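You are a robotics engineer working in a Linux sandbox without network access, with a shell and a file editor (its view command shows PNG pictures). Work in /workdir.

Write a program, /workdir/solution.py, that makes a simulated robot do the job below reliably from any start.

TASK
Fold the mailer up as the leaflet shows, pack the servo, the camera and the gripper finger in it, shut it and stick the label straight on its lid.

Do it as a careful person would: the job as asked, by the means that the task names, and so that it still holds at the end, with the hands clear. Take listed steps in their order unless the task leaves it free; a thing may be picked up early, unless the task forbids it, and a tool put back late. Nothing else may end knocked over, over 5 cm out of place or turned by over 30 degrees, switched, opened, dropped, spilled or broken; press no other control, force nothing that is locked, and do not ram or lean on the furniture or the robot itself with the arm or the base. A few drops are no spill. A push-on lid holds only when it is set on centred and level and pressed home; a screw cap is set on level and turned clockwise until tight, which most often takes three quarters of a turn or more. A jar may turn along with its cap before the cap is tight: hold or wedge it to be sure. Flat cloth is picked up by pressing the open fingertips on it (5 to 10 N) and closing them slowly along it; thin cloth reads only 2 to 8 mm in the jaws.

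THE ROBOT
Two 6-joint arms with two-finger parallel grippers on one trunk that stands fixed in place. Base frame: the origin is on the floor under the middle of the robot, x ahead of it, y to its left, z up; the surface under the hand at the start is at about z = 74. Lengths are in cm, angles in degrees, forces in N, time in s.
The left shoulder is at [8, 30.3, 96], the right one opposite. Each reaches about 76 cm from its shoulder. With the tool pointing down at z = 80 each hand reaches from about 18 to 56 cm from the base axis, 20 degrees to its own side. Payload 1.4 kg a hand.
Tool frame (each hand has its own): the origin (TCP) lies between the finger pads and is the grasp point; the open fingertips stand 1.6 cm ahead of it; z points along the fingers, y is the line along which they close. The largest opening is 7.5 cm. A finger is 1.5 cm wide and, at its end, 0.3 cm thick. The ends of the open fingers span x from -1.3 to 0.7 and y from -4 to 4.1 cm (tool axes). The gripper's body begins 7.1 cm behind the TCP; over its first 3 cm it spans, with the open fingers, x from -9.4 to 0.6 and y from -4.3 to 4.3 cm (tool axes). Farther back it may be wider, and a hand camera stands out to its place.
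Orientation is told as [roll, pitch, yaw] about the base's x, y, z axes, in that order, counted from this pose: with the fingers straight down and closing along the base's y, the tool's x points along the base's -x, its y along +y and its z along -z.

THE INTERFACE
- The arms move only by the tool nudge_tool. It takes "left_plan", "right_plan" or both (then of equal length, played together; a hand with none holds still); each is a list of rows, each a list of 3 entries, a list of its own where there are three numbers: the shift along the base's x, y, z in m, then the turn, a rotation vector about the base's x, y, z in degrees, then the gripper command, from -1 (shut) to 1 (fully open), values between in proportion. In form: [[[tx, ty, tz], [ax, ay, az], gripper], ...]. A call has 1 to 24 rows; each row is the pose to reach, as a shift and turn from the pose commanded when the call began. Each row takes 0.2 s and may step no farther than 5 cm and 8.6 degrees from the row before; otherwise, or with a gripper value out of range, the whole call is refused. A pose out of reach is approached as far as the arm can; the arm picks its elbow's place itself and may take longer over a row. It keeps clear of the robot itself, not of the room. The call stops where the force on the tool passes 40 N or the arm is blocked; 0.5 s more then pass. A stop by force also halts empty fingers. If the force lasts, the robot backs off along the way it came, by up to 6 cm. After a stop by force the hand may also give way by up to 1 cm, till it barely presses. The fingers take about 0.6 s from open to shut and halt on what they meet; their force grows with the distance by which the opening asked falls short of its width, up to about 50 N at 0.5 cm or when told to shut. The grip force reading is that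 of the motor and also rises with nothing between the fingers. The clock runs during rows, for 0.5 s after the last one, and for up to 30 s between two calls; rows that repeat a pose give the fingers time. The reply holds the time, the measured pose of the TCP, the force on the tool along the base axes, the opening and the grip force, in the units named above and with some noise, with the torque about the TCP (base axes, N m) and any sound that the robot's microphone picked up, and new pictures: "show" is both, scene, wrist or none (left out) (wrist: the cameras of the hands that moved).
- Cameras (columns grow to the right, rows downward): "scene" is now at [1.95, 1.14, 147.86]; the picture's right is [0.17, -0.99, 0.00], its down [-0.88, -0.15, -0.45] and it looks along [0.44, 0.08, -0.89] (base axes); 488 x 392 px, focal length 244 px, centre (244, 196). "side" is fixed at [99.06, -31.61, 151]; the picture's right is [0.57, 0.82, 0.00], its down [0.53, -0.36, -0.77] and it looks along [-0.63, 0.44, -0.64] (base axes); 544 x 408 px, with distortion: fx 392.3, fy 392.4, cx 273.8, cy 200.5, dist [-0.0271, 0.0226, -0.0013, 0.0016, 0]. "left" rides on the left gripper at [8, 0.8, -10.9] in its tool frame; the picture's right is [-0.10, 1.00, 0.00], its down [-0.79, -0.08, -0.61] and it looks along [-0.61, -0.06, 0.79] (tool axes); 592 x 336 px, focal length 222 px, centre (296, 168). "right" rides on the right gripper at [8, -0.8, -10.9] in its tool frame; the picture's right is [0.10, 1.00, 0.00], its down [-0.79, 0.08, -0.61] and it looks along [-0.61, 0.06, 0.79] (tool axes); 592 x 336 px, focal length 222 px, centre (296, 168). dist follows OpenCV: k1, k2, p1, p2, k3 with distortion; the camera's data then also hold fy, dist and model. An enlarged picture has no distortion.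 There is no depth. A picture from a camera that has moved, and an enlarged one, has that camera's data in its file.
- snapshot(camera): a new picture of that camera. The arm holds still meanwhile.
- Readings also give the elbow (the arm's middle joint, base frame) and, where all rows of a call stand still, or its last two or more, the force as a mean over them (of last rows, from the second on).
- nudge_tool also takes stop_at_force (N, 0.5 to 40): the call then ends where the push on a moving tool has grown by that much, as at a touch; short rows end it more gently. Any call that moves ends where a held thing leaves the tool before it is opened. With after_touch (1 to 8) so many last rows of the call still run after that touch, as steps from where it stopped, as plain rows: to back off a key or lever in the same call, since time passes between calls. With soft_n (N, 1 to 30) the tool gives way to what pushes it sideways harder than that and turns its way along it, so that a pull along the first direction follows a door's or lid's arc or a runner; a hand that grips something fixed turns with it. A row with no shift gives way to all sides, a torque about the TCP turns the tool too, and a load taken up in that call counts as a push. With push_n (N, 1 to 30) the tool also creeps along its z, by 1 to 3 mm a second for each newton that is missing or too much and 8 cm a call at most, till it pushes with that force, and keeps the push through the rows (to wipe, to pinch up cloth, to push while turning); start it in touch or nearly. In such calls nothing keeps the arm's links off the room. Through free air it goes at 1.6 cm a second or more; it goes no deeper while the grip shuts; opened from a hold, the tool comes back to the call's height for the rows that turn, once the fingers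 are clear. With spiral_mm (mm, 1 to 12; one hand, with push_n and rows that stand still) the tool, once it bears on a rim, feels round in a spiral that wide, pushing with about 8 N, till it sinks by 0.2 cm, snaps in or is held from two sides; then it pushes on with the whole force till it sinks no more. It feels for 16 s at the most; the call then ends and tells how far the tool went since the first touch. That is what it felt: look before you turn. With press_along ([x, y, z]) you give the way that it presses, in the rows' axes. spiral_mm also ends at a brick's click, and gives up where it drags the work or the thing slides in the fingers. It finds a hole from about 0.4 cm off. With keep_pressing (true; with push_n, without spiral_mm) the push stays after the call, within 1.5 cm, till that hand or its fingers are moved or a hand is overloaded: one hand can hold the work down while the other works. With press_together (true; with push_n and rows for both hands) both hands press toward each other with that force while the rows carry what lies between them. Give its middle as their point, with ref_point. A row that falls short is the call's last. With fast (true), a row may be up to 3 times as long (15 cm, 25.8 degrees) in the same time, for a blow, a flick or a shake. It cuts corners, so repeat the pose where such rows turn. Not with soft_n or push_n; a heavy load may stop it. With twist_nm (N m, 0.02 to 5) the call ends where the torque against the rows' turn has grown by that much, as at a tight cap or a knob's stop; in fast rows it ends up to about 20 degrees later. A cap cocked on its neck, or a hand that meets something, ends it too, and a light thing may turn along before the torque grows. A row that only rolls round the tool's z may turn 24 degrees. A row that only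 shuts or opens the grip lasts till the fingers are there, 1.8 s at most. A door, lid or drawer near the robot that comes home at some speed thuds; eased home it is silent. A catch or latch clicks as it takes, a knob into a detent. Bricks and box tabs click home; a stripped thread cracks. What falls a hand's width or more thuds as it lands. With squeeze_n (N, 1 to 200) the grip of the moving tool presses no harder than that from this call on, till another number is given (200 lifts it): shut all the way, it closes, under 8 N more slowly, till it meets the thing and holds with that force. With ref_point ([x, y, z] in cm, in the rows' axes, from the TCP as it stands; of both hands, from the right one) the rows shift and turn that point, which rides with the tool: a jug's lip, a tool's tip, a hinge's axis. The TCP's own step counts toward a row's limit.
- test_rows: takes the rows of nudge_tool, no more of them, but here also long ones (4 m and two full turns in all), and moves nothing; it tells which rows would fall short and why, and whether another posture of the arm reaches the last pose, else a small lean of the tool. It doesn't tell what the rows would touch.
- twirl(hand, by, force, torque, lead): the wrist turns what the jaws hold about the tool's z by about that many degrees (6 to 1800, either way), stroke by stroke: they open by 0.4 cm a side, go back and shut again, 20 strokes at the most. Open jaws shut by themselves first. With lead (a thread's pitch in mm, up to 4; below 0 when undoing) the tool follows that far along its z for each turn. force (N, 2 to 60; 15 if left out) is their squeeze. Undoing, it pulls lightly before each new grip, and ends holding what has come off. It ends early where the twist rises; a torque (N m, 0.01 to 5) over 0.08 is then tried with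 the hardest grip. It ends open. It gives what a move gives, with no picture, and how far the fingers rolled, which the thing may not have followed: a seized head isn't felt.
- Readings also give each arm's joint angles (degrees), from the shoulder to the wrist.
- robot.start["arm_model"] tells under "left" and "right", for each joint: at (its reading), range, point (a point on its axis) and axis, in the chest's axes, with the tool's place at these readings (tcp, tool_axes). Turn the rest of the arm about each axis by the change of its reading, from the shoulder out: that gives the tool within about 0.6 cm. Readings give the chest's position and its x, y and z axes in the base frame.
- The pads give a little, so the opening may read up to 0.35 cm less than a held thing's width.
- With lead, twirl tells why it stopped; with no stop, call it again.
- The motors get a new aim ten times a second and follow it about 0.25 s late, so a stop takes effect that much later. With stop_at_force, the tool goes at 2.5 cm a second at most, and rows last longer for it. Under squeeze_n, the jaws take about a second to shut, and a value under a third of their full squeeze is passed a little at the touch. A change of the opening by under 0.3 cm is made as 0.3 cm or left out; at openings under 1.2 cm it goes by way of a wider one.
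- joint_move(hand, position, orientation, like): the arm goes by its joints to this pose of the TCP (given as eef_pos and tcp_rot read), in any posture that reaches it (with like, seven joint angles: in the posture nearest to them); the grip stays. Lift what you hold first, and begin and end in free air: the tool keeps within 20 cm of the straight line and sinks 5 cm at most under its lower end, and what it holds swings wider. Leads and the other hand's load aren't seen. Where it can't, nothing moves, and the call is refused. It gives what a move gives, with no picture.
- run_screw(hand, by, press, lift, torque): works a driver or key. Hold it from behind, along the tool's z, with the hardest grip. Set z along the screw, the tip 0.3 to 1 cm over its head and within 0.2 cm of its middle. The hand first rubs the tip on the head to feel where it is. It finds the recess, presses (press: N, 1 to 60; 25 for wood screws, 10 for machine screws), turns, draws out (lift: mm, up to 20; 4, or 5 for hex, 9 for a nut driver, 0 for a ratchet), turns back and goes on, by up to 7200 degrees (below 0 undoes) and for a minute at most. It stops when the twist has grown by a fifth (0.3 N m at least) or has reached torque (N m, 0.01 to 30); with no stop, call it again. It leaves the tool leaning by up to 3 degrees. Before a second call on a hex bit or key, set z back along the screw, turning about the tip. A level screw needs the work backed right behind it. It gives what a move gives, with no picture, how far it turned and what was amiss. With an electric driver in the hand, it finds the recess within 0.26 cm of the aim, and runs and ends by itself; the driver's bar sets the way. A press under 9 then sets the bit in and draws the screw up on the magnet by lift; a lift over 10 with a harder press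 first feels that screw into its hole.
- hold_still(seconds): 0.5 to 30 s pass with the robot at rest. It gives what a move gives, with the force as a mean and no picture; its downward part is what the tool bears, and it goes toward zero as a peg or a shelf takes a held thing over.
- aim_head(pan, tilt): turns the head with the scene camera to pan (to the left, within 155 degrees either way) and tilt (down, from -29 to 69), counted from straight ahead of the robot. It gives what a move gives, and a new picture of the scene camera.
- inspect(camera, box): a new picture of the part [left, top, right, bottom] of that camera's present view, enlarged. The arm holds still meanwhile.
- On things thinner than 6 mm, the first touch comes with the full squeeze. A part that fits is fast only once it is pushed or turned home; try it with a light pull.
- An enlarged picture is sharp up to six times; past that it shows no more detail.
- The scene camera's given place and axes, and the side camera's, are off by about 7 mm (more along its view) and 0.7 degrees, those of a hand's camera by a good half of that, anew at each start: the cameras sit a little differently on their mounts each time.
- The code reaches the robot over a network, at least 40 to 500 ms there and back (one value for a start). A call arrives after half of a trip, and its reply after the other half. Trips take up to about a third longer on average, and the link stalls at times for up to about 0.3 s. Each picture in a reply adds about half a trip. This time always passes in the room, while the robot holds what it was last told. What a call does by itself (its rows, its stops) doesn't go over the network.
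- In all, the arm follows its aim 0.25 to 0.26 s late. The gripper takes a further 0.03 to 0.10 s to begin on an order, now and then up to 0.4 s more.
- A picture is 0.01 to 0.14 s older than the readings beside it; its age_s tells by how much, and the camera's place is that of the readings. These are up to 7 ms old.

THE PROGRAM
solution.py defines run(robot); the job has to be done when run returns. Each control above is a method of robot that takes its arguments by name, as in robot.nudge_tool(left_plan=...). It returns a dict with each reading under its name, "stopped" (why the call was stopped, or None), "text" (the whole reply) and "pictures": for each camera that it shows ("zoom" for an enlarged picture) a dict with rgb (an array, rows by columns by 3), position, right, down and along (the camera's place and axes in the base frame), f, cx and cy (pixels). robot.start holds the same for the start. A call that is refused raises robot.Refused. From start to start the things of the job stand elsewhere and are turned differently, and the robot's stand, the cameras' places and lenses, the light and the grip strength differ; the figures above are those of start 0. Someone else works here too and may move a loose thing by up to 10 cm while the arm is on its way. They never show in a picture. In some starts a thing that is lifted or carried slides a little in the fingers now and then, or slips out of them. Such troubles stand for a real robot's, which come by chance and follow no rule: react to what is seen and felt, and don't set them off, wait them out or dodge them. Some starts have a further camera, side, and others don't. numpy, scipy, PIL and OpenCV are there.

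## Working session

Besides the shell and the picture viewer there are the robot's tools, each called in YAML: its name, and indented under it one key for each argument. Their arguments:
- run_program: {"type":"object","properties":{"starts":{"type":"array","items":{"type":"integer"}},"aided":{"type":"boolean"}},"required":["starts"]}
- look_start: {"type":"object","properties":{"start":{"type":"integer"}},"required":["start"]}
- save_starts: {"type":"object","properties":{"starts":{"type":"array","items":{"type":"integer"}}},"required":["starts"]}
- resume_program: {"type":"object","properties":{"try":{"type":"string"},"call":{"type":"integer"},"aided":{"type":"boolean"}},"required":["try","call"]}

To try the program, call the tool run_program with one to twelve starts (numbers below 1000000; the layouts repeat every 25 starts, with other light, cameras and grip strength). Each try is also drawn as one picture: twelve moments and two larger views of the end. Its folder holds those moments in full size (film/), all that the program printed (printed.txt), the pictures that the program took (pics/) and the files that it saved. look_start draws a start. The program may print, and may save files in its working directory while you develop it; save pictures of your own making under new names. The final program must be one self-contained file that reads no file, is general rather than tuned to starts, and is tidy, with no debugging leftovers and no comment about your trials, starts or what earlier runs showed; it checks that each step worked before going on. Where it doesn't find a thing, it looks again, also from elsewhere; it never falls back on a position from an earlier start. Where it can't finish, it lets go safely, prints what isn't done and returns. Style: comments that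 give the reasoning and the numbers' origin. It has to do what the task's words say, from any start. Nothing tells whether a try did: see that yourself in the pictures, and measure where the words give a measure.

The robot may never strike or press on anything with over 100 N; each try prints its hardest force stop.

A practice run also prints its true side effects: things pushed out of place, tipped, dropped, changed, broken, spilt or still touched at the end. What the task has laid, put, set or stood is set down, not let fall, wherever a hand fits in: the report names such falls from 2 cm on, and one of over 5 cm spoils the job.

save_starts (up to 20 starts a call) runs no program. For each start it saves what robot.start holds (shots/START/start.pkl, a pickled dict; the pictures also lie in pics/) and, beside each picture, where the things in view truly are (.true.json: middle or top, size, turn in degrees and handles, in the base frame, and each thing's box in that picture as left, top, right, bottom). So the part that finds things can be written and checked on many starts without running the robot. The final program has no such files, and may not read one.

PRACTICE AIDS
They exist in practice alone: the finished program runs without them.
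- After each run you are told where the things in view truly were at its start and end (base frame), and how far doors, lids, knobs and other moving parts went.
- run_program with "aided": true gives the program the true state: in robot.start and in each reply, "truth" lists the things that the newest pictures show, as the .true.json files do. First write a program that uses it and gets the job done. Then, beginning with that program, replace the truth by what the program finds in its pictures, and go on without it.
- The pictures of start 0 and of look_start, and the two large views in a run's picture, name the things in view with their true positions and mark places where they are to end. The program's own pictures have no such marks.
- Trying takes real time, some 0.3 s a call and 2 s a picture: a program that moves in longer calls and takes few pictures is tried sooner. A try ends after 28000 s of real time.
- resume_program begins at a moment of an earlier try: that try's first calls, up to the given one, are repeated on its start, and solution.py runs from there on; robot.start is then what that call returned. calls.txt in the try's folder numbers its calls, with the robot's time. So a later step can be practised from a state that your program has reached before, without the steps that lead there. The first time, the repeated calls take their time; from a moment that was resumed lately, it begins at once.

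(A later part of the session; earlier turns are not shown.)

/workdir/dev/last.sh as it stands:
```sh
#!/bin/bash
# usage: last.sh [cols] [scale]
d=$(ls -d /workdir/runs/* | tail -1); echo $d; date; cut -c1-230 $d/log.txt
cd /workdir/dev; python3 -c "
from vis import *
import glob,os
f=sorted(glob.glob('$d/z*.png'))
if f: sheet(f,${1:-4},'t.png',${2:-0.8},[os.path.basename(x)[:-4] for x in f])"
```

resume_program:
  try: "041_start9"
  call: 93
  aided: true

```text
start 9: the program crashed; ended at 198 s after 14 calls; force stops 0; side effects: spares box left back ear is still touched; spares box right side is still touched; spares box right inner is still touched; picture: runs/044_start9/film.png
truly, at the start (base frame, cm): mailer middle [41.5, -2.2, 74.1], turned -100.0 degrees; servo middle [28.5, 40.4, 74.9], turned 28.0 degrees; mailer inside top [41.9, -2.3, 74.3], turned -100.0 degrees; camera middle [27.8, 25.1, 74.9], turned 112.0 degrees; gripper finger middle [45.3, 44.8, 74.9], turned 16.0 degrees; label middle [33.0, -38.2, 81.5], turned -105.0 degrees; mailer left front ear middle [34.4, 11.6, 74.1], turned to -0.0 degrees (shut 90.0, open 0.0); label feeder middle [37.1, -39.3, 77.7], turned -105.0 degrees; mailer left inner wall middle [45.2, 18.1, 74.1], turned to 0.0 degrees (shut 90.0, open 0.0); mailer left wall top middle [44.5, 14.5, 74.1], turned to 0.0 degrees (shut 90.0, open 0.0); mailer left outer wall middle [43.9, 10.8, 74.1], turned to 0.0 degrees (shut 90.0, open 0.0); mailer front wall middle [32.1, -0.5, 74.1], turned to 0.0 degrees (shut 90.0, open 0.0); mailer left back ear middle [53.0, 8.2, 74.1], turned to 0.0 degrees (shut 90.0, open 0.0); mailer right inner wall middle [37.8, -22.5, 74.1], turned to 0.0 degrees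 (shut 90.0, open 0.0); mailer right wall top middle [38.5, -18.9, 74.1], turned to 0.0 degrees (shut 90.0, open 0.0); mailer back wall middle [50.9, -3.9, 74.1], turned to -0.0 degrees (shut 90.0, open 0.0)
truly, at the end (base frame, cm): mailer middle [39.0, 0.0, 74.2], turned -89.0 degrees; servo middle [28.5, 40.4, 74.9], turned 28.0 degrees; mailer inside top [39.4, 0.0, 74.4], turned -89.0 degrees; camera middle [27.8, 25.1, 74.9], turned 112.0 degrees; gripper finger middle [45.3, 44.8, 74.9], turned 16.0 degrees; label middle [33.0, -38.2, 81.5], turned -105.0 degrees; mailer left back ear middle [42.1, 9.6, 77.5], turned to 90.0 degrees (shut 90.0, open 0.0); mailer right inner wall middle [39.1, -8.9, 78.1], turned to 120.2 degrees (shut 90.0, open 0.0); mailer right outer wall middle [39.1, -9.8, 77.6], turned to 90.3 degrees (shut 90.0, open 0.0); mailer right wall top middle [39.1, -9.5, 81.2], turned to 54.0 degrees (shut 90.0, open 0.0); mailer left outer wall middle [38.8, 13.3, 74.3], turned to 0.5 degrees (shut 90.0, open 0.0); mailer left front ear middle [34.9, 9.4, 77.8], turned to 90.0 degrees (shut 90.0, open 0.0); mailer right front ear middle [35.2, -9.5, 77.8], turned to 89.9 degrees (shut 90.0, open 0.0); mailer left wall top middle [38.7, 17.0, 74.3], turned to 0.7 degrees (shut 90.0, open 0.0); mailer back wall middle [45.0, 0.1, 77.7], turned to 91.2 degrees (shut 90.0, open 0.0); mailer right lid wing middle [45.1, -11.1, 87.1], turned to -1.4 degrees (shut 90.0, open 0.0)
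truly, parts that move: mailer left front ear turns from 90 (shut) to 0 (open) degrees: -0 at the start, -0 to 90 on the way, 90 at the end; mailer left inner wall turns from 90 (shut) to 0 (open) degrees: 0 at the start, 0 to 42 on the way, 42 at the end; mailer left wall top turns from 90 (shut) to 0 (open) degrees: 0 at the start, 0 to 0.7 on the way, 0.7 at the end; mailer left outer wall turns from 90 (shut) to 0 (open) degrees: 0 at the start, 0 to 0.6 on the way, 0.5 at the end; mailer front wall turns from 90 (shut) to 0 (open) degrees: 0 at the start, 0 to 0 on the way, 0 at the end; mailer left back ear turns from 90 (shut) to 0 (open) degrees: 0 at the start, 0 to 90.7 on the way, 90 at the end; mailer right inner wall turns from 90 (shut) to 0 (open) degrees: 0 at the start, 0 to 123.6 on the way, 120.2 at the end; mailer right wall top turns from 90 (shut) to 0 (open) degrees: 0 at the start, 0 to 57.3 on the way, 54 at the end
Traceback (most recent call last):
  File "solution.py", line 432, in run
    tuck(b,'right')
    ~~~~^^^^^^^^^^^
  File "solution.py", line 424, in tuck
    b.go(**{h:P(7.1,1.0,F)},hold=1); b.show(f'press{F}',[h])
    ~~~~^^^^^^^^^^^^^^^^^^^^^^^^^^^
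  File "solution.py", line 201, in go
    r=s.call('nudge_tool',**plans,**k)
  File "solution.py", line 159, in call
    r=getattr(s.robot,name)(**k); s.n+=1
Refused: row 3 steps farther than a row can; nothing moved
```

```bash
cd /workdir/dev && ./last.sh 2 1 | sed 's/ L[a-z]*=[0-9.]*//g'
```

```text
/workdir/runs/044_start9
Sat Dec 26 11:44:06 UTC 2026
94 behind  r[20.7  2.8  8.5] e[-0.   0.  -0.2] F[2. 1. 2.] g2.51 B=91.5 Ri=39.2 Rw=-0.8 M=[38.5, -0.2, 74.1],-90.0,0
95 push  r[14.7  2.8  8.6] e[-0.4 -0.   0.1] F[ 1. -0.  2.] g7.50 Rfe=95.9 Rbe=88.7 Ro=63.5 Rt=3.7 Ri=56.9 Rw=-0.8 M=[38.5, -0.2, 74.1],-90.0,0
96 push  r[9.3 2.8 8.8] e[-0.6  0.   0.4] F[ 1. -1.  1.] g7.50 Rfe=95.9 Rbe=89.2 Ro=80.2 Rt=4.9 Ri=61.6 Rw=-1.4 M=[38.5, -0.2, 74.1],-90.0,0
97 over150  r[7.8 3.1 7.6] e[-0.4  0.3  0.7] F[3. 0. 3.] g6.61 Rfe=95.9 Rbe=90 Ro=90.4 Rt=4.1 Ri=63.4 Rw=-2.9 M=[38.5, -0.1, 74.1],-90.0,0
98 over180  r[7.6 3.3 6.1] e[-0.   0.5  0.4] F[ 3. -0.  1.] g5.62 Rfe=95.9 Rbe=90 Ro=90.4 Rt=9.3 Ri=88.4 Rw=-2.9 M=[38.5, -0.1, 74.1],-90.0,0
99 over200  r[7.5 3.2 5.1] e[-0.2  0.4  0.4] F[3. 0. 3.] g4.97 Rfe=95.9 Rbe=90 Ro=90.4 Rt=10.1 Ri=106.4 Rw=-2.8 M=[38.5, -0.1, 74.1],-90.0,0
100 over220  r[7.8 3.2 4.3] e[-0.3  0.4  0.5] F[ 4. -2.  5.] g4.01 Rfe=90.3 Rbe=90 Ro=90.3 Rt=9.7 Ri=123.4 Rw=-2.8 M=[38.5, -0.1, 74.1],-90.0,0
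101 over240  r[8.1 3.2 3.9] e[-0.5  0.4  0.8] F[ 4. -4. 10.] g3.08 Rfe=89.5 Rbe=89.6 Ro=89.7 Rt=27.8 Ri=118.4 Rw=-2.5 M=[38.5, -0.1, 74.1],-90.0,0
102 over255  r[8.5 3.2 3.7] e[-0.6  0.4  0.9] F[ 5. -3. 10.] g2.23 Rfe=89.6 Rbe=89.6 Ro=90.1 Rt=37 Ri=120.9 Rw=-2.7 M=[38.5, -0.1, 74.1],-90.0,0
103 palm  r[ 9.  -3.4  8.9] e[-0.5  0.4  1.6] F[  4. -11.  23.] g1.81 Rfe=89.5 Rbe=89.6 Ro=89.9 Rt=46.4 Ri=118.2 Rw=-2.5 M=[38.6, 0.0, 74.1],-90.0,0
104 close  r[ 9.2 -3.2  8.6] e[-0.3  0.6  1.3] F[ 4. -8. 22.] g1.10 Rfe=90 Rbe=90.1 Ro=90.4 Rt=51.6 Ri=123.6 Rw=-2.4 M=[38.7, 0.0, 74.1],-89.0,0
105 press18  r[ 9.3 -3.2  7.7] e[-0.2  0.6  0.6] F[ 2. -4. 20.] g1.01 Rfe=90.1 Rbe=90.1 Ro=90.4 Rt=54.8 Ri=122.8 Rw=-2.1 M=[38.8, 0.0, 74.1],-89.0,0
   # 106 ['stopped in row 4 (right hand): the held thing left the tool; the commanded pose is now the measured one']
```

```bash
cd /workdir/dev && cat base.py && cat bot2.py
```

```text
import numpy as np
import cv2
from scipy.spatial.transform import Rotation
from scipy.optimize import least_squares

HANDS = ('left', 'right')
DOWN = np.diag([-1.0, 1.0, -1.0])


def vec(*a):
    return np.array(a, float)


def unit(v):
    v = np.asarray(v, float)
    return v / np.linalg.norm(v)


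def turn(axis, degrees):
    return cv2.Rodrigues(unit(axis) * np.radians(degrees))[0]


def rotvec(R):
    return np.degrees(Rotation.from_matrix(R).as_rotvec())


def from_rotvec(v):
    return cv2.Rodrigues(np.radians(np.asarray(v, float)))[0]


def from_rpy(rpy):
    return Rotation.from_euler('xyz', rpy, degrees=True).as_matrix() @ DOWN


def to_rpy(R):
    return Rotation.from_matrix(R @ DOWN).as_euler('xyz', degrees=True)


def pose(p, R=np.eye(3)):
    T = np.eye(4)
    T[:3, :3], T[:3, 3] = R, p
    return T


def inv(T):
    return pose(-T[:3, :3].T @ T[:3, 3], T[:3, :3].T)


def apply(T, p):
    return np.asarray(p, float) @ T[:3, :3].T + T[:3, 3]


def between(A, B, s):
    return pose(A[:3, 3] + s * (B[:3, 3] - A[:3, 3]),
                from_rotvec(s * rotvec(B[:3, :3] @ A[:3, :3].T)) @ A[:3, :3])


class Chain:
    """The six turning joints of one arm, from robot.start['arm_model']."""

    def __init__(self, model, chest):
        use = [0, 1, 3, 4, 5, 6]
        self.at = np.array(model['at'])[use]
        self.range = np.array(model['range'])[use]
        self.point = np.array(model['point'])[use] + chest
        self.axis = np.array([unit(model['axis'][i]) for i in use])
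        u, _, vt = np.linalg.svd(np.array(model['tool_axes']).T)
        self.tool = pose(np.array(model['tcp']) + chest, u @ vt)

    def forward(self, q):
        T = np.eye(4)
        points, axes = np.empty((6, 3)), np.empty((6, 3))
        for i in range(6):
            points[i], axes[i] = apply(T, self.point[i]), T[:3, :3] @ self.axis[i]
            R = cv2.Rodrigues(self.axis[i] * np.radians(q[i] - self.at[i]))[0]
            T = T @ pose(self.point[i] - R @ self.point[i], R)
        return T @ self.tool, points, axes

    def solve(self, T, q, rounds=40):
        q = np.array(q, float)
        for _ in range(rounds):
            now, points, axes = self.forward(q)
            e = np.r_[T[:3, 3] - now[:3, 3], 15 * cv2.Rodrigues(T[:3, :3] @ now[:3, :3].T)[0].ravel()]
            if np.linalg.norm(e) < 0.005:
                break
            J = np.c_[np.cross(axes, now[:3, 3] - points), 15 * axes].T
            step = np.degrees(np.linalg.solve(J.T @ J + 0.5 * np.eye(6), J.T @ e))
            q = np.clip(q + step * min(1, 25 / np.abs(step).max()), *self.range.T)
        return q, np.linalg.norm(e)
import json,pickle,sys,os
DRY=bool(os.environ.get('CLEAR'))
np.set_printoptions(suppress=True,linewidth=220,precision=2)
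LOGF=open('log.txt','w',buffering=1)
def log(*a): print(*a,file=LOGF)
def sv(name,p): cv2.imwrite(name+'.png',p['rgb'][:,:,::-1])
SHORT={'mailer front wall':'F','mailer back wall':'B','mailer lid':'lid','mailer tuck flap':'tuck'}
for sd in ('left','right'):
    for a,b_ in (('front ear','fe'),('back ear','be'),('outer wall','o'),('wall top','t'),('inner wall','i'),('lid wing','w')): SHORT[f'mailer {sd} {a}']=sd[0].upper()+b_
SG={'left':-1,'right':1}
OTHER={'left':'right','right':'left'}
U,V,Z=np.eye(3)
def sin(a): return np.sin(np.radians(a))
def cos(a): return np.cos(np.radians(a))
def tool(z,x=None,y=None):
    z=unit(z)
    if x is None: x=np.cross(y,z)
    x=unit(np.array(x)-z*(np.array(x)@z)); return np.c_[x,np.cross(z,x),z]
def lean(h,out=0,near=0,roll=0):
    """camera toward the robot at roll 0, outward at roll 90; wrist leans outward, then toward the robot"""
    s=SG[h]
    return turn(U,near)@turn(V,s*out)@turn(Z,s*roll)@tool(-Z,x=-V)
TIP=vec(0,0,1.6)
KP=vec(80,80,80,10,10,10)
PLAY=vec(0.21,0.65,0.42,0.3,0.38,0.36)
class Aim:
    def __init__(s,T,gap=None,F=(0,0,0),tip=TIP): s.T,s.gap,s.F,s.tip=T,gap,np.array(F,float),tip
class Bot:
    def __init__(s,robot,st,offs,state=None):
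        s.robot=robot; s.r=robot.start
        s.ch={h:Chain(st['arm_model'][h],np.array(st['chest position'])) for h in HANDS}
        s.cams=dict(st["pictures"]); s.offs=offs; s.st=st
        s.cmd={h:s.read(h) for h in HANDS}
        s.aim={h:Aim(s.true(h),s.r[h+'_finger_gap']) for h in HANDS}
        s.play={h:np.zeros(6) for h in HANDS}
        s.n=0; s.k=0; s.states={}; s.truth={}; s.A={}
        if state:
            s.cmd,aim,s.play,s.n,s.M,s.A=state; s.aim={h:Aim(*aim[h]) for h in HANDS}
    def read(s,h): return pose(s.r[h+'_eef_pos'],from_rpy(s.r[h+'_tcp_rot']))
    def q(s,h): return np.array(s.r[h+'_joint angles'])[[0,1,3,4,5,6]]
    def true(s,h):
        T=s.read(h); q,e=s.ch[h].solve(T,s.q(h)); return s.ch[h].forward(q+s.offs[h])[0]@inv(s.ch[h].forward(q)[0])@T
    def at(s,p,R,gap=None,F=(0,0,0),tip=TIP,M=None):
        M=s.M if M is None else M
        return Aim(M@pose(np.array(p,float)-R@tip,R),gap,M[:3,:3]@np.array(F,float),tip)
    def tip(s,h): return apply(inv(s.M)@s.true(h),s.aim[h].tip)
    def call(s,name,**k):
        r=getattr(s.robot,name)(**k); s.n+=1
        if 'left_eef_pos' in r: s.r=r
        s.truth={t['name']:t for t in r.get('truth',[])}
        for n,t in s.truth.items():
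            if n in SHORT: s.A[SHORT[n]]=t['now']
        s.last=r
        extra=[l for l in r['text'].split('\n') if l and not l.startswith(('t:','left_','right_','chest','head','left joints allow','right joints allow','truth','taken','stops so')) and 'times; it has' not in l and 'Enlarged' not in l]
        if extra: log('   #',s.n,extra)
        return r
    def save(s):
        s.states[s.n]=(dict(s.cmd),{h:(a.T,a.gap,a.F,a.tip) for h,a in s.aim.items()},dict(s.play),s.n,s.M,dict(s.A)); pickle.dump(s.states,open('states.pkl','wb'))
    def command(s,h,T,F,tip,q0,play):
        q,e=s.ch[h].solve(T,q0)
        if e>0.1: raise RuntimeError(f'unreachable {h} {apply(inv(s.M)@T,TIP)} {q} {e:.2f}')
        now,pts,ax=s.ch[h].forward(q)
        dq=np.degrees(np.cross(ax,apply(T,tip)-pts)/100@F/KP)
        play=np.clip(play+(q-q0)/0.25,-1,1)
        return s.ch[h].forward(q-s.offs[h]+dq+PLAY*play)[0]@inv(now)@T,q,play
    def go(s,left=None,right=None,step=3.,ang=7.,hold=0,dF=2.,**k):
        paths={h:p if isinstance(p,list) else [p] for h,p in (('left',left),('right',right)) if p is not None}
        last={h:s.aim[h] for h in paths}; q={h:s.ch[h].solve(last[h].T,s.q(h))[0] for h in paths}; play=dict(s.play)
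        rows={h:[] for h in paths}
        for i in range(max(map(len,paths.values()))):
            to={h:p[min(i,len(p)-1)] for h,p in paths.items()}
            m=1
            for h,a in to.items():
                if a.gap is None: a.gap=last[h].gap
                if a.T is None: a.T=last[h].T
                d=max(np.linalg.norm(a.T[:3,3]-last[h].T[:3,3])/step,np.linalg.norm(rotvec(a.T[:3,:3]@last[h].T[:3,:3].T))/ang)
                m=max(m,int(np.ceil(d+np.linalg.norm(a.F-last[h].F)/dF*(0.3 if d>1 else 1)-1e-6)),int(np.ceil(np.linalg.norm(a.F-last[h].F)/dF)))
            for h,a in to.items():
                for j in range(1,m+1):
                    mid=Aim(between(last[h].T,a.T,j/m),a.gap,last[h].F+(a.F-last[h].F)*j/m,a.tip)
                    C,q[h],play[h]=s.command(h,mid.T,mid.F,mid.tip,q[h],play[h])
                    rows[h].append((C,mid,play[h]))
                last[h]=a
        for h in rows: rows[h]+=[rows[h][-1]]*hold
        slips=0
        while rows[next(iter(rows))]:
            while any(np.linalg.norm(r[0][0][:3,3]-s.cmd[h][:3,3])>4.8 or np.linalg.norm(rotvec(r[0][0][:3,:3]@s.cmd[h][:3,:3].T))>8.4 for h,r in rows.items()):
                for h,r in rows.items(): r.insert(0,(between(s.cmd[h],r[0][0],0.5),)+r[0][1:])
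            plans={h+'_plan':[[((T[:3,3]-s.cmd[h][:3,3])/100).tolist(),rotvec(T[:3,:3]@s.cmd[h][:3,:3].T).tolist(),float(np.clip(w.gap/3.75-1,-1,1))] for T,w,_ in rows[h][:24]] for h in rows}
            r=s.call('nudge_tool',**plans,**k)
            if r['stopped'] and 'held thing left' in r['stopped'] and slips<5:
                n=int(r['stopped'].split('row ')[1].split()[0]); slips+=1
                for h in rows: s.cmd[h]=s.read(h); rows[h]=rows[h][n-1:]
                continue
            for h in rows: s.cmd[h],s.aim[h],s.play[h]=rows[h][:24][-1]; rows[h]=rows[h][24:]
            if r['stopped'] or 'out of reach' in r['text']:
                log('   stopped',r['stopped'])
                for h in rows: s.cmd[h]=s.read(h); s.aim[h]=Aim(s.true(h),s.aim[h].gap)
                s.save(); raise RuntimeError('stopped')
        s.save()
        return r
    def jaws(s,hold=0,**k):
        g={h:k.pop(h) for h in HANDS if h in k}
        return s.go(**{h:Aim(s.aim[h].T,v,s.aim[h].F,s.aim[h].tip) for h,v in g.items()},hold=hold,**k)
    def angles(s):
        t=s.truth
        out=' '.join(f"{SHORT[k]}={t[k]['now']:g}" for k in SHORT if k in t and abs(t[k]['now'])>0.4)
        if 'mailer' in t: out+=f" M={t['mailer']['centre']},{t['mailer']['yaw']},{t['mailer']['tilt']}"
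        return out
    def show(s,tag,hands=HANDS):
        o=''
        for h in hands:
            p=s.tip(h); e=p-apply(inv(s.M)@s.aim[h].T,s.aim[h].tip)
            o+=f" {h[0]}{p.round(1)} e{e.round(1)} F{(s.M[:3,:3].T@s.r[h+'_ft_force']).round(0)} g{s.r[h+'_finger_gap']:.2f}"
        log(s.n,tag,o,s.angles())
        if DRY:
            import clear,hand; P={}
            for h in HANDS: q,P[h],o=clear.report(h,s.aim[h].T,s.M,s.A,s.aim[h].gap,s.q(h),lim=0.8); (h in hands) and print(tag,h[0],o,q.round(0))
            d=hand.dist(P['left'],P['right'])
            if d[0]<2: print('   HANDS',d)
    def expect(s,**k):
        if DRY: s.A.update(k)
    def zoom(s,cam,p,size,name=None):
        P=s.cams[cam]
        d=apply(s.M,p)-P['position']; z=d@P['along']
        u=P['cx']+P['f']*(d@P['right'])/z; v=P['cy']+P['f']*(d@P['down'])/z; w=size/2*P['f']/z
        H,W=P['rgb'].shape[:2]; hh=w*H/W
        u=np.clip(u,w,W-w); v=np.clip(v,hh,H-hh)
        r=s.call('inspect',camera=cam,box=[int(u-w),int(v-hh),int(u+w),int(v+hh)])
        s.k+=1; sv(f'z{s.k:02d}_{s.n}_{name or cam}',r['pictures']['zoom']); log(s.n,'pic',s.k,name,s.angles()); s.save()
        return r['pictures']['zoom']
    def snap(s,cam,name=None):
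        r=s.call('snapshot',camera=cam); s.k+=1; sv(f'z{s.k:02d}_{s.n}_{name or cam}',r['pictures'][cam]); s.save()
    def sync(s):
        if 'mailer' in s.truth:
            t=s.truth['mailer']; c=np.array(t['centre']); yaw=t['yaw']; num=den=0
            for k,w in s.truth.items():
                if 'pivot' in w and k.endswith('outer wall'):
                    p=turn([0,0,1],-yaw)@(w['pivot']-c); num+=p[1]*p[0]; den+=p[0]**2
            if den: yaw+=np.clip(np.degrees(num/den),-.5,.5)
            s.M=pose([c[0],c[1],74.],turn([0,0,1],yaw))
def resume(robot,run,start,offs,call):
    import glob
    d=glob.glob(f'/workdir/runs/{run:03d}_*')[0]
    S=pickle.load(open(d+'/states.pkl','rb')); st=pickle.load(open(f'/workdir/shots/{start}/start.pkl','rb'))
    k=max(k for k in S if k<=call)
    b=Bot(robot,st,offs,S[k]); b.n=call; b.last=robot.start; b.truth={t['name']:t for t in robot.start.get('truth',[])}
    b.states={k:v for k,v in S.items() if k<=call}
    return b
OFFS={'left':vec(0.82,-0.67,1.67,-2.29,1.29,0.36),'right':vec(-0.67,0.52,-0.3,0.51,-0.91,-4.87)}
```

```bash
cd /workdir/dev && cat st.py && cat r.py && cat mk.sh last.sh model.py
```

```text
def lift_sides(b,goal):
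    gap=2; f=11
    def aim(h,u,z,F=(0,0),M=None):
        R=lean(h,out=8); return b.at([SG[h]*u,0,z],R,gap,[-SG[h]*F[0],0,F[1]],vec(0,SG[h]*np.sign(R[0,1])*gap/2,1.6),M)
    def both(pts,**k): b.go(**{h:[aim(h,*p) for p in pts] for h in HANDS},**k)
    both([(25.2,12),(25.2,1.5)]); both([(25.2,0,(0,-2.5))],step=0.35); b.show('down')
    both([(23.9,0,(2,-2.5)),(23.6,0,(f,-2))],step=0.5,dF=1.5); b.show('push')
    def arc(an,f=f):
        T=min(3.5,an/8); return 17+6.6*cos(an),6.8*sin(an),(f*cos(an)+T*sin(an),-f*sin(an)+T*cos(an))
    both([arc(an) for an in (3,6,9,12,15,18,21)],step=0.5); b.show('arc21')
    b.M=goal; both([arc(21)],step=1,ang=2); b.show('carried')
    for a in ((24,27,30,34,38),(42,46,50),(55,60)):
        both([arc(an) for an in a],step=0.5); b.show(f'arc{a[-1]}')
    both([(21,5.6,(2,0)),(23,5),(25,6),(25,9)],step=1.); b.show('off')
def holder(b,h,u,v,f,out=25,near=0,roll=0,z=0.28):
    R=lean(h,out,near,roll)
    b.go(**{h:[b.at([u,v,9],R,0),b.at([u,v,z+1.2],R,0)]})
    b.go(**{h:[b.at([u,v,z],R,0,[0,0,-2]),b.at([u,v,z],R,0,[0,0,-f])]},step=0.5,dF=3); b.show('hold',[h])
def unhold(b,h,up=9):
    a=b.aim[h]
    b.go(**{h:[Aim(a.T,a.gap,(0,0,0),a.tip),Aim(pose([0,0,up])@a.T,a.gap,(0,0,0),a.tip)]},dF=4)
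def rollover(b,h,near=0,v=0):
    s=SG[h]
    def aim(u,z,out,gap=0,F=(0,0)):
        R=lean(h,out,near); return b.at([s*u,v,z],R,gap,[-s*F[0],0,F[1]],vec(0,-s*np.sign(R[0,1])*(gap/2+0.15),1.6))
    def go(tag,pts,**k): b.go(**{h:[aim(*p) for p in pts]},**k); b.show(tag,[h])
    def on(to,ab,r=4.5):
        return 9.83+7.4*cos(to)+r*cos(ab),0.15+7.4*sin(to)+r*sin(ab)
    def pin(to,ab,gap,F=(0,0),back=0):
        u,z=on(to,ab,3.9+back)
        return b.at([s*u,v,z],lean(h,90-ab,near),gap,[-s*F[0],0,F[1]])
    b.go(**{h:[pin(0,65,5,back=7),pin(0,58,5,back=-0.8)]}); b.show('astride',[h])
    b.go(**{h:pin(0,62,0,back=-0.5)},hold=2); b.show('pinch',[h])
    for to,ab in ((20,70),(45,82),(62,92),(76,100)):
        b.go(**{h:pin(to,ab,0,(2.5*sin(to),2.5*cos(to)),-0.5)},step=1.5); b.show(f'up{to}',[h])
    b.go(**{h:pin(48,85,0)},step=1.5); b.jaws(**{h:3}); b.go(**{h:pin(48,85,3,back=5)}); b.show('free',[h])
def tuck(b,h,near=0,v=0):
    s=SG[h]
    def tips(I,O,F=(0,0)):
        I,O=np.array(I),np.array(O); d=O-I; m=(I+O)/2
        return b.at([s*m[0],v,m[1]],lean(h,np.degrees(np.arctan2(-d[1],d[0])),near),min(7.5,np.hypot(*d)),[-s*F[0],0,F[1]])
    def go(tag,pts,**k): b.go(**{h:[tips(*p) for p in pts]},**k); b.show(tag)
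    go('behind',[((19.5,16),(22,15.5)),((19.5,9),(22,8.5))])
    go('push',[((15.5,9.8),(20.5,8),(0.5,0))],step=1.5)
    go('push',[((12,10.5),(18.3,6.4),(1,0))],step=1.5)
    go('push',[((7,10.8),(12.7,6),(2,0))],step=1.5)
    for psi,O,F in ((150,(10.6,4.6),(1,-1)),(180,(10,4.2),(0,-3)),(200,(10,3.8),(0,-3)),(220,(10,3.3),(0,-2.5)),(240,(10,3),(0.5,-2)),(255,(10,2.8),(1,-1.5)),(265,(10,2.7),(1,-1))):
        I=9.5+4.3*cos(psi)+0.2*sin(psi),6.9+4.3*sin(psi)-0.2*cos(psi)
        go(f'over{psi}',[(I,O,F)],step=1,hold=1)
    b.zoom('scene',[s*9,0,4],30)
    R=lean(h,0,near)
    b.go(**{h:b.at([s*9.5,v,2.5],R,0,[-s*0.5,0,-2])},hold=3); b.show('squeeze',[h])
    b.snap(h)
    b.go(**{h:b.at([s*9.5,v,2.5],R,3)},hold=3); b.show('open',[h])
    b.go(**{h:b.at([s*9.5,v,12],R,3)},hold=3); b.show('off',[h])
    b.zoom('scene',[s*9,0,4],30)
def back_ears(b):
    def aim(h,u,z,F=(0,0),gap=2,out=8):
        R=lean(h,out=out); return b.at([SG[h]*u,9,z],R,gap,[-SG[h]*F[0],0,F[1]],vec(0,SG[h]*np.sign(R[0,1])*gap/2,1.6))
    def both(pts,**k): b.go(**{h:[aim(h,*p) for p in pts] for h in HANDS},**k)
    both([(17,12),(16.6,1.5)]); both([(16.6,0,(0,-2.5))],step=0.35); b.show('down')
    both([(15.3,0,(2,-2.5)),(15.1,0,(7.5,-2))],step=0.5,dF=1.5); b.show('push')
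    def arc(a): return 9.49+5.6*cos(a),5.8*sin(a),(np.interp(a,[0,15,25,40,60],[7.5,7.5,5.5,3.5,2.5]),np.interp(a,[0,6,30],[-1,0.3,0.5]))
    for k in ((3,6,9,12,15,18,21),(25,30,35,40),(47,55,62)):
        both([arc(a) for a in k],step=0.5); b.expect(Lbe=k[-1],Rbe=k[-1]); b.show(f'arc{k[-1]}')
    both([(14.5,5,(0.5,0)),(17,4.5)],step=1.); b.expect(Lbe=28,Rbe=28); b.show('off')
    def P(a,F=0):
        return 9.49+4.3*cos(a)+0.5*sin(a),0.14+4.3*sin(a)-0.5*cos(a),(F*sin(a),F*cos(a)),0,np.interp(a,[45,110],[8,20])
    both([(16.5,4.5,(0,0),0),(16.3,1.2,(0,0),0)],step=1.5); b.show('beside')
    for k in (((14.6,1.5,(1,0.3),0),(13.3,2.4,(1.5,0.5),0),(11.8,3.6,(1.8,0.4),0),P(90,2)),(P(110,2.2),P(130,2.3),P(150,2.4)),(P(162,2.5),P(172,2.5))):
        both(k,step=1,hold=1); b.show('fold')
    both([P(a,F) for a,F in ((160,2),(140,1.3),(120,0.7),(100,0),(80,0))]+[(13,11,(0,0),0)],step=2); b.expect(Lbe=93,Rbe=93); b.show('off')
def front_wall(b,top=148):
    h='right'; u=2.2
    def E(v,z,F=(0,0),gap=2):
        R=lean(h,0,7,90); return b.at([u,v,z],R,gap,[0,*F],vec(0,-np.sign(R[1,1])*gap/2,1.6))
    def P(al,F=0,r=5.6):
        n=vec(0,sin(al),cos(al))
        return b.at(vec(np.interp(al,[60,110],[u,4.5]),-6.15-r*cos(al),0.14+r*sin(al))-0.45*n,lean(h,np.interp(al,[60,110],[0,25]),np.interp(al,[60,150],[7,3]),90),0,F*n)
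    H=b.aim['left']
    def go(pts,**k): b.go(right=pts,left=[Aim(H.T,0,H.F-0.8*a.F*vec(1,1,0)) for a in pts],**k)
    b.go(right=[E(-12,10),E(-14.2,5),E(-14.2,1.5)]); b.go(right=E(-14.2,0,(0,-2.5)),step=0.35); b.show('down')
    go([E(-13,0,(2,-2.5)),E(-12.8,0,(14,-2))],step=0.5,dF=1.5); b.show('push')
    def arc(a): return E(-6.15-6.65*cos(a),6.8*sin(a),(np.interp(a,[0,15,25,35,50],[14,14,11,8,6]),np.interp(a,[0,10,20,50],[-1,0.5,1,0.5])))
    for k in ((3,6,9,12),(15,18,21,25),(30,35,40,45,50)):
        go([arc(a) for a in k],step=0.5); b.expect(F=k[-1]); b.show(f'arc{k[-1]}')
    go([E(-12,4.5,(1,0)),E(-14,4.5)],step=1.5); b.go(right=[E(-13.6,4.5,gap=0),E(-13.5,0.7,gap=0)],step=1.5); b.expect(F=20); b.show('before',[h])
    b.go(right=[E(-12.6,0.9,(2.5,0.5),0),E(-11.7,2.5,(3,1.5),0),E(-10.4,3.8,(3,1.5),0)],step=1); b.show('lift',[h])
    for al in (65,90,115,135,top):
        b.go(right=P(al,np.interp(al,[65,135,150],[3.3,4.5,9])),step=1.5,hold=1); b.expect(F=al); b.show(f'fold{al}',[h])
    b.go(right=[P(al,F) for al,F in ((135,3),(110,1.5),(85,0),(65,0))],step=2); b.expect(F=80); b.show('up',[h])
    b.go(right=b.at([8,-10,11],lean(h,20,5,90),0)); b.show('off',[h])
def wall_hold(b,h,F0=79,f=10,goal=None):
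    s=SG[h]
    def pin(gap,r=5.3,F=0,back=0):
        R=lean(h,22,90-F0,90); return b.at(vec(s*6,-6.15-r*cos(F0),0.14+r*sin(F0))-back*R[:,2],R,gap,[0,0,-F],vec(0,0,0))
    b.go(**{h:[pin(4.5,back=6),pin(4.5)]}); b.show('astride',[h])
    b.go(**{h:pin(0)},hold=2)
    if goal is not None: b.M=goal; b.go(**{h:pin(0)},step=1,ang=2,hold=1)
    b.go(**{h:pin(0,F=f)},dF=3); b.show('hold',[h])
    def free():
        b.go(**{h:pin(0)},dF=4); b.go(**{h:pin(2.5)},hold=1); b.go(**{h:pin(2.5,back=6)}); b.show('free',[h])
    return free
def front_ear(b,h,e0,F0=79,top=168):
    s=SG[h]; name=h[0].upper()+'fe'
    W=b.M@about([0,-6.15,0.14],U,90-F0)
    def P(a,F=0,z=3.6,r=4.0,off=0.9):
        d=vec(s*cos(a),sin(a),0); n=vec(-s*sin(a),cos(a),0)
        R=lean(h,np.interp(a,[0,90,170],[32,30,20]),np.interp(a,[0,90,160],[0,-5,-10]),np.interp(a,[60,140],[90,0]))
        return b.at(vec(s*9.49,-6.15,z)+r*d-np.interp(a,[110,160],[off,off*0.9])*n,R,0,F*n,M=W)
    a=P(e0,off=2.2)
    b.go(**{h:[Aim(pose(-7*a.T[:3,2])@a.T,0),a]}); b.show('behind',[h]); last=e0
    for a in (45,90,130,top):
        b.expect(**{name:a})
        b.go(**{h:[P(x,np.interp(x,[e0,e0+15,170],[0,1.5,2.5])) for x in np.arange(a,last,-12)[::-1]]},step=2); b.show(f'ear{a}',[h]); last=a
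    b.go(**{h:[P(a,F) for a,F in ((165,2),(150,1.5),(135,1),(120,0.6),(105,0),(90,0))]},step=2); b.expect(**{name:92}); b.show('back',[h])
    a=P(90,off=1.4); b.go(**{h:[a,Aim(pose(-9*a.T[:3,2])@a.T,0)]}); b.show('off',[h])
def back_wall(b,mid=42,top=92):
    def pin(h,B,phi,gap,F=0,back=0):
        R=lean(h,0,phi-90); a=b.at(vec(SG[h]*9.45,9.5,4.3)-back*R[:,2],R,gap,tip=vec(0,0,0),M=b.M@about([0,6.15,0.14],U,B)); a.F=vec(0,0,-F); return a
    def take(h,B,phi):
        b.go(**{h:[pin(h,B,phi+8,3.5,back=5),pin(h,B,phi,3.5)]}); b.show('astride',[h])
        b.go(**{h:pin(h,B,phi,0)},hold=2); b.show('pinch',[h])
    take('right',0,90)
    b.go(right=[pin('right',B,90,0,4) for B in np.linspace(0,mid,6)[1:]],step=1.5); b.expect(B=mid); b.show('mid')
    take('left',mid,47)
    b.go(right=pin('right',mid,90,3),left=pin('left',mid,47,0,4),hold=1); b.go(right=[pin('right',mid,70,3.5,back=6),b.at([20,-3,14],lean('right',15,15),3.5)])
    b.go(left=[pin('left',B,47,0,5) for B in np.linspace(mid,top,6)[1:]],step=1.5); b.expect(B=90); b.show('up')
    b.go(left=pin('left',top,47,0,12),dF=3); b.show('hold')
def side_wall(b,h,near=30,v=-1.5):
    s=SG[h]; k=h[0].upper()
    def pin(to,ab,gap,F=(0,0),back=0):
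        r=3.9+back
        u,z=9.83+7.4*cos(to)+r*cos(ab),0.15+7.4*sin(to)+r*sin(ab)
        R=lean(h,90-ab); n=R[:,1]*np.sign(R[0,1]); R=turn(n,near)@R
        return b.at([s*u,v,z],R,gap,[-s*F[0],0,F[1]])
    b.go(**{h:[pin(0,65,5,back=7),pin(0,58,5,back=-0.8)]}); b.show('astride',[h])
    b.go(**{h:pin(0,62,0,back=-0.5)},hold=2); b.show('pinch',[h])
    for to,ab in ((20,70),(45,82),(62,92),(76,100)):
        b.go(**{h:pin(to,ab,0,(2.5*sin(to),2.5*cos(to)),-0.5)},step=1.5); b.expect(**{k+'o':to,k+'i':ab-to}); b.show(f'up{to}',[h])
    b.zoom('scene',[s*9,0,4],30)
    b.go(**{h:pin(48,85,0)},step=1.5); b.jaws(**{h:3}); b.go(**{h:pin(48,85,3,back=5)}); b.expect(**{k+'o':44,k+'i':38}); b.show('free',[h])
PALM=vec(0.6,0,-7.1)
def tuck(b,h,near=45,v=2.8):
    s=SG[h]; k=h[0].upper()
    def tips(I,O,F=(0,0),v=v,near=near):
        I,O=np.array(I),np.array(O); d=O-I; m=(I+O)/2
        R=lean(h,np.degrees(np.arctan2(-d[1],d[0]))); n=R[:,1]*np.sign(R[0,1]); R=turn(n,near)@R
        return b.at([s*m[0],v,m[1]],R,min(7.5,np.hypot(*d)),[-s*F[0],0,F[1]])
    def go(tag,pts,**k): b.go(**{h:[tips(*p) for p in pts]},**k); b.show(tag,[h])
    go('behind',[((19.5,16),(22,15.5),(0,0),1,35),((19.5,9),(22,8.5))])
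    go('push',[((15.5,9.8),(20.5,8),(0.5,0)),((12,10.5),(18.3,6.4),(1,0))],step=1.5); b.expect(**{k+'o':85,k+'i':40})
    go('push',[((7,10.8),(12.7,6),(2,0))],step=1.5)
    for psi,O,F in ((150,(10.6,4.6),(3,-1)),(180,(10,4.2),(3,-3)),(200,(10,3.8),(3,-3)),(220,(10,3.3),(3,-3)),(240,(10,3),(2.5,-4)),(255,(10,2.8),(2,-4))):
        I=9.5+4.3*cos(psi)+0.2*sin(psi),6.9+4.3*sin(psi)-0.2*cos(psi)
        b.expect(**{k+'o':90,k+'t':(psi-90)/2,k+'i':(psi-90)/2})
        go(f'over{psi}',[(I,O,F)],step=1,hold=1)
    R=lean(h,0,near); v0=v+(R@(PALM-TIP))[1]
    def P(z,gap,F): return b.at([s*9.5,v0,z],R,gap,[-s*1,0,-F],PALM)
    b.go(**{h:P(7.3,1.6,8)},step=0.5,hold=1); b.show('palm',[h])
    b.go(**{h:P(7.3,1.0,12)},hold=2); b.show('close',[h])
    for F in (18,24,28,32):
        b.go(**{h:P(7.1,1.0,F)},hold=1); b.show(f'press{F}',[h])
    b.snap(h)
    b.go(**{h:P(7.1,0,32)},hold=2); b.show('shut',[h])
    b.go(**{h:P(7.5,2.5,0)},hold=2,dF=5); b.show('open',[h])
    b.go(**{h:b.at([s*9.5,-2,12],lean(h,0,30),2.5)}); b.show('off',[h])
    b.zoom('scene',[s*9,0,4],30)
def run(robot):
    b=resume(robot,41,9,OFFS,93); b.sync()
    tuck(b,'right')
#!/bin/bash
cd /workdir/dev; cat base.py model.py bot2.py st.py r.py > ../solution.py; [ -n "$1" ] && python3 dry2.py $1
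#!/bin/bash
# usage: last.sh [cols] [scale]
d=$(ls -d /workdir/runs/* | tail -1); echo $d; date; cut -c1-230 $d/log.txt
cd /workdir/dev; python3 -c "
from vis import *
import glob,os
f=sorted(glob.glob('$d/z*.png'))
if f: sheet(f,${1:-4},'t.png',${2:-0.8},[os.path.basename(x)[:-4] for x in f])"
def about(p,axis,deg):
    return pose(p)@pose([0,0,0],turn(axis,deg))@pose(-np.array(p,float))
def panels():
    def rect(u0,u1,v0,v1): return [(u0,v0),(u1,v0),(u1,v1),(u0,v1)]
    P={'floor':(None,None,None,rect(-9.83,9.83,-6.15,6.15)),
       'F':('floor',(0,-6.15),(-1,0),[(-9.49,-12.97),(-1.1,-12.97),(-0.78,-12.2),(0,-11.87),(0.78,-12.2),(1.1,-12.97),(9.49,-12.97),(9.49,-6.15),(-9.49,-6.15)]),
       'B':('floor',(0,6.15),(1,0),rect(-9.49,9.49,6.15,12.95)),
       'lid':('B',(0,12.95),(1,0),rect(-8.72,8.72,12.95,24.89)),
       'tuck':('lid',(0,24.89),(1,0),[(-8.22,24.89),(8.22,24.89),(8.22,28.8),(7.92,29.93),(7.1,30.75),(6,31.05),(-6,31.05),(-7.1,30.75),(-7.92,29.93),(-8.22,28.8)])}
    ear=[(9.49,6.45),(14.9,6.45),(15.28,6.85),(15.28,11.17),(12.75,12.52),(9.49,12.78)]
    wing=[(8.72,13.2),(10,13.45),(11.3,14.15),(12.4,15.05),(13.6,16.6),(14.6,18.2),(14.6,22.15),(8.72,24.2)]
    inner=[(17.31,-5.9),(24,-5.55),(24,-4.4),(24.25,-4.2),(24.25,-2.2),(24,-2),(24,2),(24.25,2.2),(24.25,4.2),(24,4.4),(24,5.55),(17.31,5.9)]
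    for k,s in (('L',-1),('R',1)):
        for n,par,u,poly in (('fe','F',9.49,[(a,-c) for a,c in ear[::-1]]),('be','B',9.49,ear),('w','lid',8.72,wing),('o','floor',9.83,rect(9.83,16.64,-6.28,6.28)),('t',k+'o',16.64,rect(16.64,17.31,-5.9,5.9)),('i',k+'t',17.31,inner)):
            P[k+n]=(par,(s*u,0),(0,-s),[(s*a,c) for a,c in poly[::s]])
    return {k:(p,h,a,np.array(poly,float)) for k,(p,h,a,poly) in P.items()}
PANELS=panels()
def frames(A):
    T={}
    for k,(par,h,a,_) in PANELS.items():
        T[k]=np.eye(4) if par is None else T[par]@about([*h,0.14],[*a,0],A.get(k,0))
    return T
```

```bash
cd /workdir/dev && cat /workdir/runs/044_start9/log.txt | cut -c1-250; tail -5 /workdir/runs/044_start9/calls.txt | cut -c1-200; ls /workdir/runs/044_start9/ /workdir/runs/044_start9/pics | head -30
```

```text
94 behind  r[20.7  2.8  8.5] e[-0.   0.  -0.2] F[2. 1. 2.] g2.51 B=91.5 Lfe=89.3 Lbe=90.7 Lo=0.6 Lt=0.7 Li=42 Ri=39.2 Rw=-0.8 M=[38.5, -0.2, 74.1],-90.0,0
95 push  r[14.7  2.8  8.6] e[-0.4 -0.   0.1] F[ 1. -0.  2.] g7.50 Lfe=89.3 Lbe=90.7 Lo=0.6 Lt=0.7 Rfe=95.9 Rbe=88.7 Ro=63.5 Rt=3.7 Ri=56.9 Rw=-0.8 M=[38.5, -0.2, 74.1],-90.0,0
96 push  r[9.3 2.8 8.8] e[-0.6  0.   0.4] F[ 1. -1.  1.] g7.50 Lfe=89.3 Lbe=90.7 Lo=0.6 Lt=0.7 Rfe=95.9 Rbe=89.2 Ro=80.2 Rt=4.9 Ri=61.6 Rw=-1.4 M=[38.5, -0.2, 74.1],-90.0,0
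97 over150  r[7.8 3.1 7.6] e[-0.4  0.3  0.7] F[3. 0. 3.] g6.61 Lfe=89.1 Lbe=90.6 Lo=0.6 Lt=0.7 Rfe=95.9 Rbe=90 Ro=90.4 Rt=4.1 Ri=63.4 Rw=-2.9 M=[38.5, -0.1, 74.1],-90.0,0
98 over180  r[7.6 3.3 6.1] e[-0.   0.5  0.4] F[ 3. -0.  1.] g5.62 Lfe=89 Lbe=90.5 Lo=0.6 Lt=0.7 Rfe=95.9 Rbe=90 Ro=90.4 Rt=9.3 Ri=88.4 Rw=-2.9 M=[38.5, -0.1, 74.1],-90.0,0
99 over200  r[7.5 3.2 5.1] e[-0.2  0.4  0.4] F[3. 0. 3.] g4.97 Lfe=89.4 Lbe=90.6 Lo=0.6 Lt=0.7 Rfe=95.9 Rbe=90 Ro=90.4 Rt=10.1 Ri=106.4 Rw=-2.8 M=[38.5, -0.1, 74.1],-90.0,0
100 over220  r[7.8 3.2 4.3] e[-0.3  0.4  0.5] F[ 4. -2.  5.] g4.01 Lfe=89.4 Lbe=90.7 Lo=0.5 Lt=0.7 Rfe=90.3 Rbe=90 Ro=90.3 Rt=9.7 Ri=123.4 Rw=-2.8 M=[38.5, -0.1, 74.1],-90.0,0
101 over240  r[8.1 3.2 3.9] e[-0.5  0.4  0.8] F[ 4. -4. 10.] g3.08 Lfe=89.3 Lbe=90.6 Lo=0.5 Lt=0.7 Rfe=89.5 Rbe=89.6 Ro=89.7 Rt=27.8 Ri=118.4 Rw=-2.5 M=[38.5, -0.1, 74.1],-90.0,0
102 over255  r[8.5 3.2 3.7] e[-0.6  0.4  0.9] F[ 5. -3. 10.] g2.23 Lfe=89.3 Lbe=90.6 Lo=0.5 Lt=0.7 Rfe=89.6 Rbe=89.6 Ro=90.1 Rt=37 Ri=120.9 Rw=-2.7 M=[38.5, -0.1, 74.1],-90.0,0
103 palm  r[ 9.  -3.4  8.9] e[-0.5  0.4  1.6] F[  4. -11.  23.] g1.81 Lfe=89.3 Lbe=90.2 Lo=0.5 Lt=0.7 Rfe=89.5 Rbe=89.6 Ro=89.9 Rt=46.4 Ri=118.2 Rw=-2.5 M=[38.6, 0.0, 74.1],-90.0,0
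104 close  r[ 9.2 -3.2  8.6] e[-0.3  0.6  1.3] F[ 4. -8. 22.] g1.10 Lfe=89.3 Lbe=89.7 Lo=0.5 Lt=0.7 Rfe=90 Rbe=90.1 Ro=90.4 Rt=51.6 Ri=123.6 Rw=-2.4 M=[38.7, 0.0, 74.1],-89.0,0
105 press18  r[ 9.3 -3.2  7.7] e[-0.2  0.6  0.6] F[ 2. -4. 20.] g1.01 Lfe=89.3 Lbe=89.7 Lo=0.5 Lt=0.7 Rfe=90.1 Rbe=90.1 Ro=90.4 Rt=54.8 Ri=122.8 Rw=-2.1 M=[38.8, 0.0, 74.1],-89.0,0
   # 106 ['stopped in row 4 (right hand): the held thing left the tool; the commanded pose is now the measured one']
102 190.2 s nudge_tool
103 192.0 s nudge_tool
104 193.5 s nudge_tool
105 195.2 s nudge_tool
106 197.8 s nudge_tool
/workdir/runs/044_start9/:
calls.txt
film
film.png
log.txt
printed.txt
solution.py
states.pklls: cannot access '/workdir/runs/044_start9/pics': No such file or directory
```

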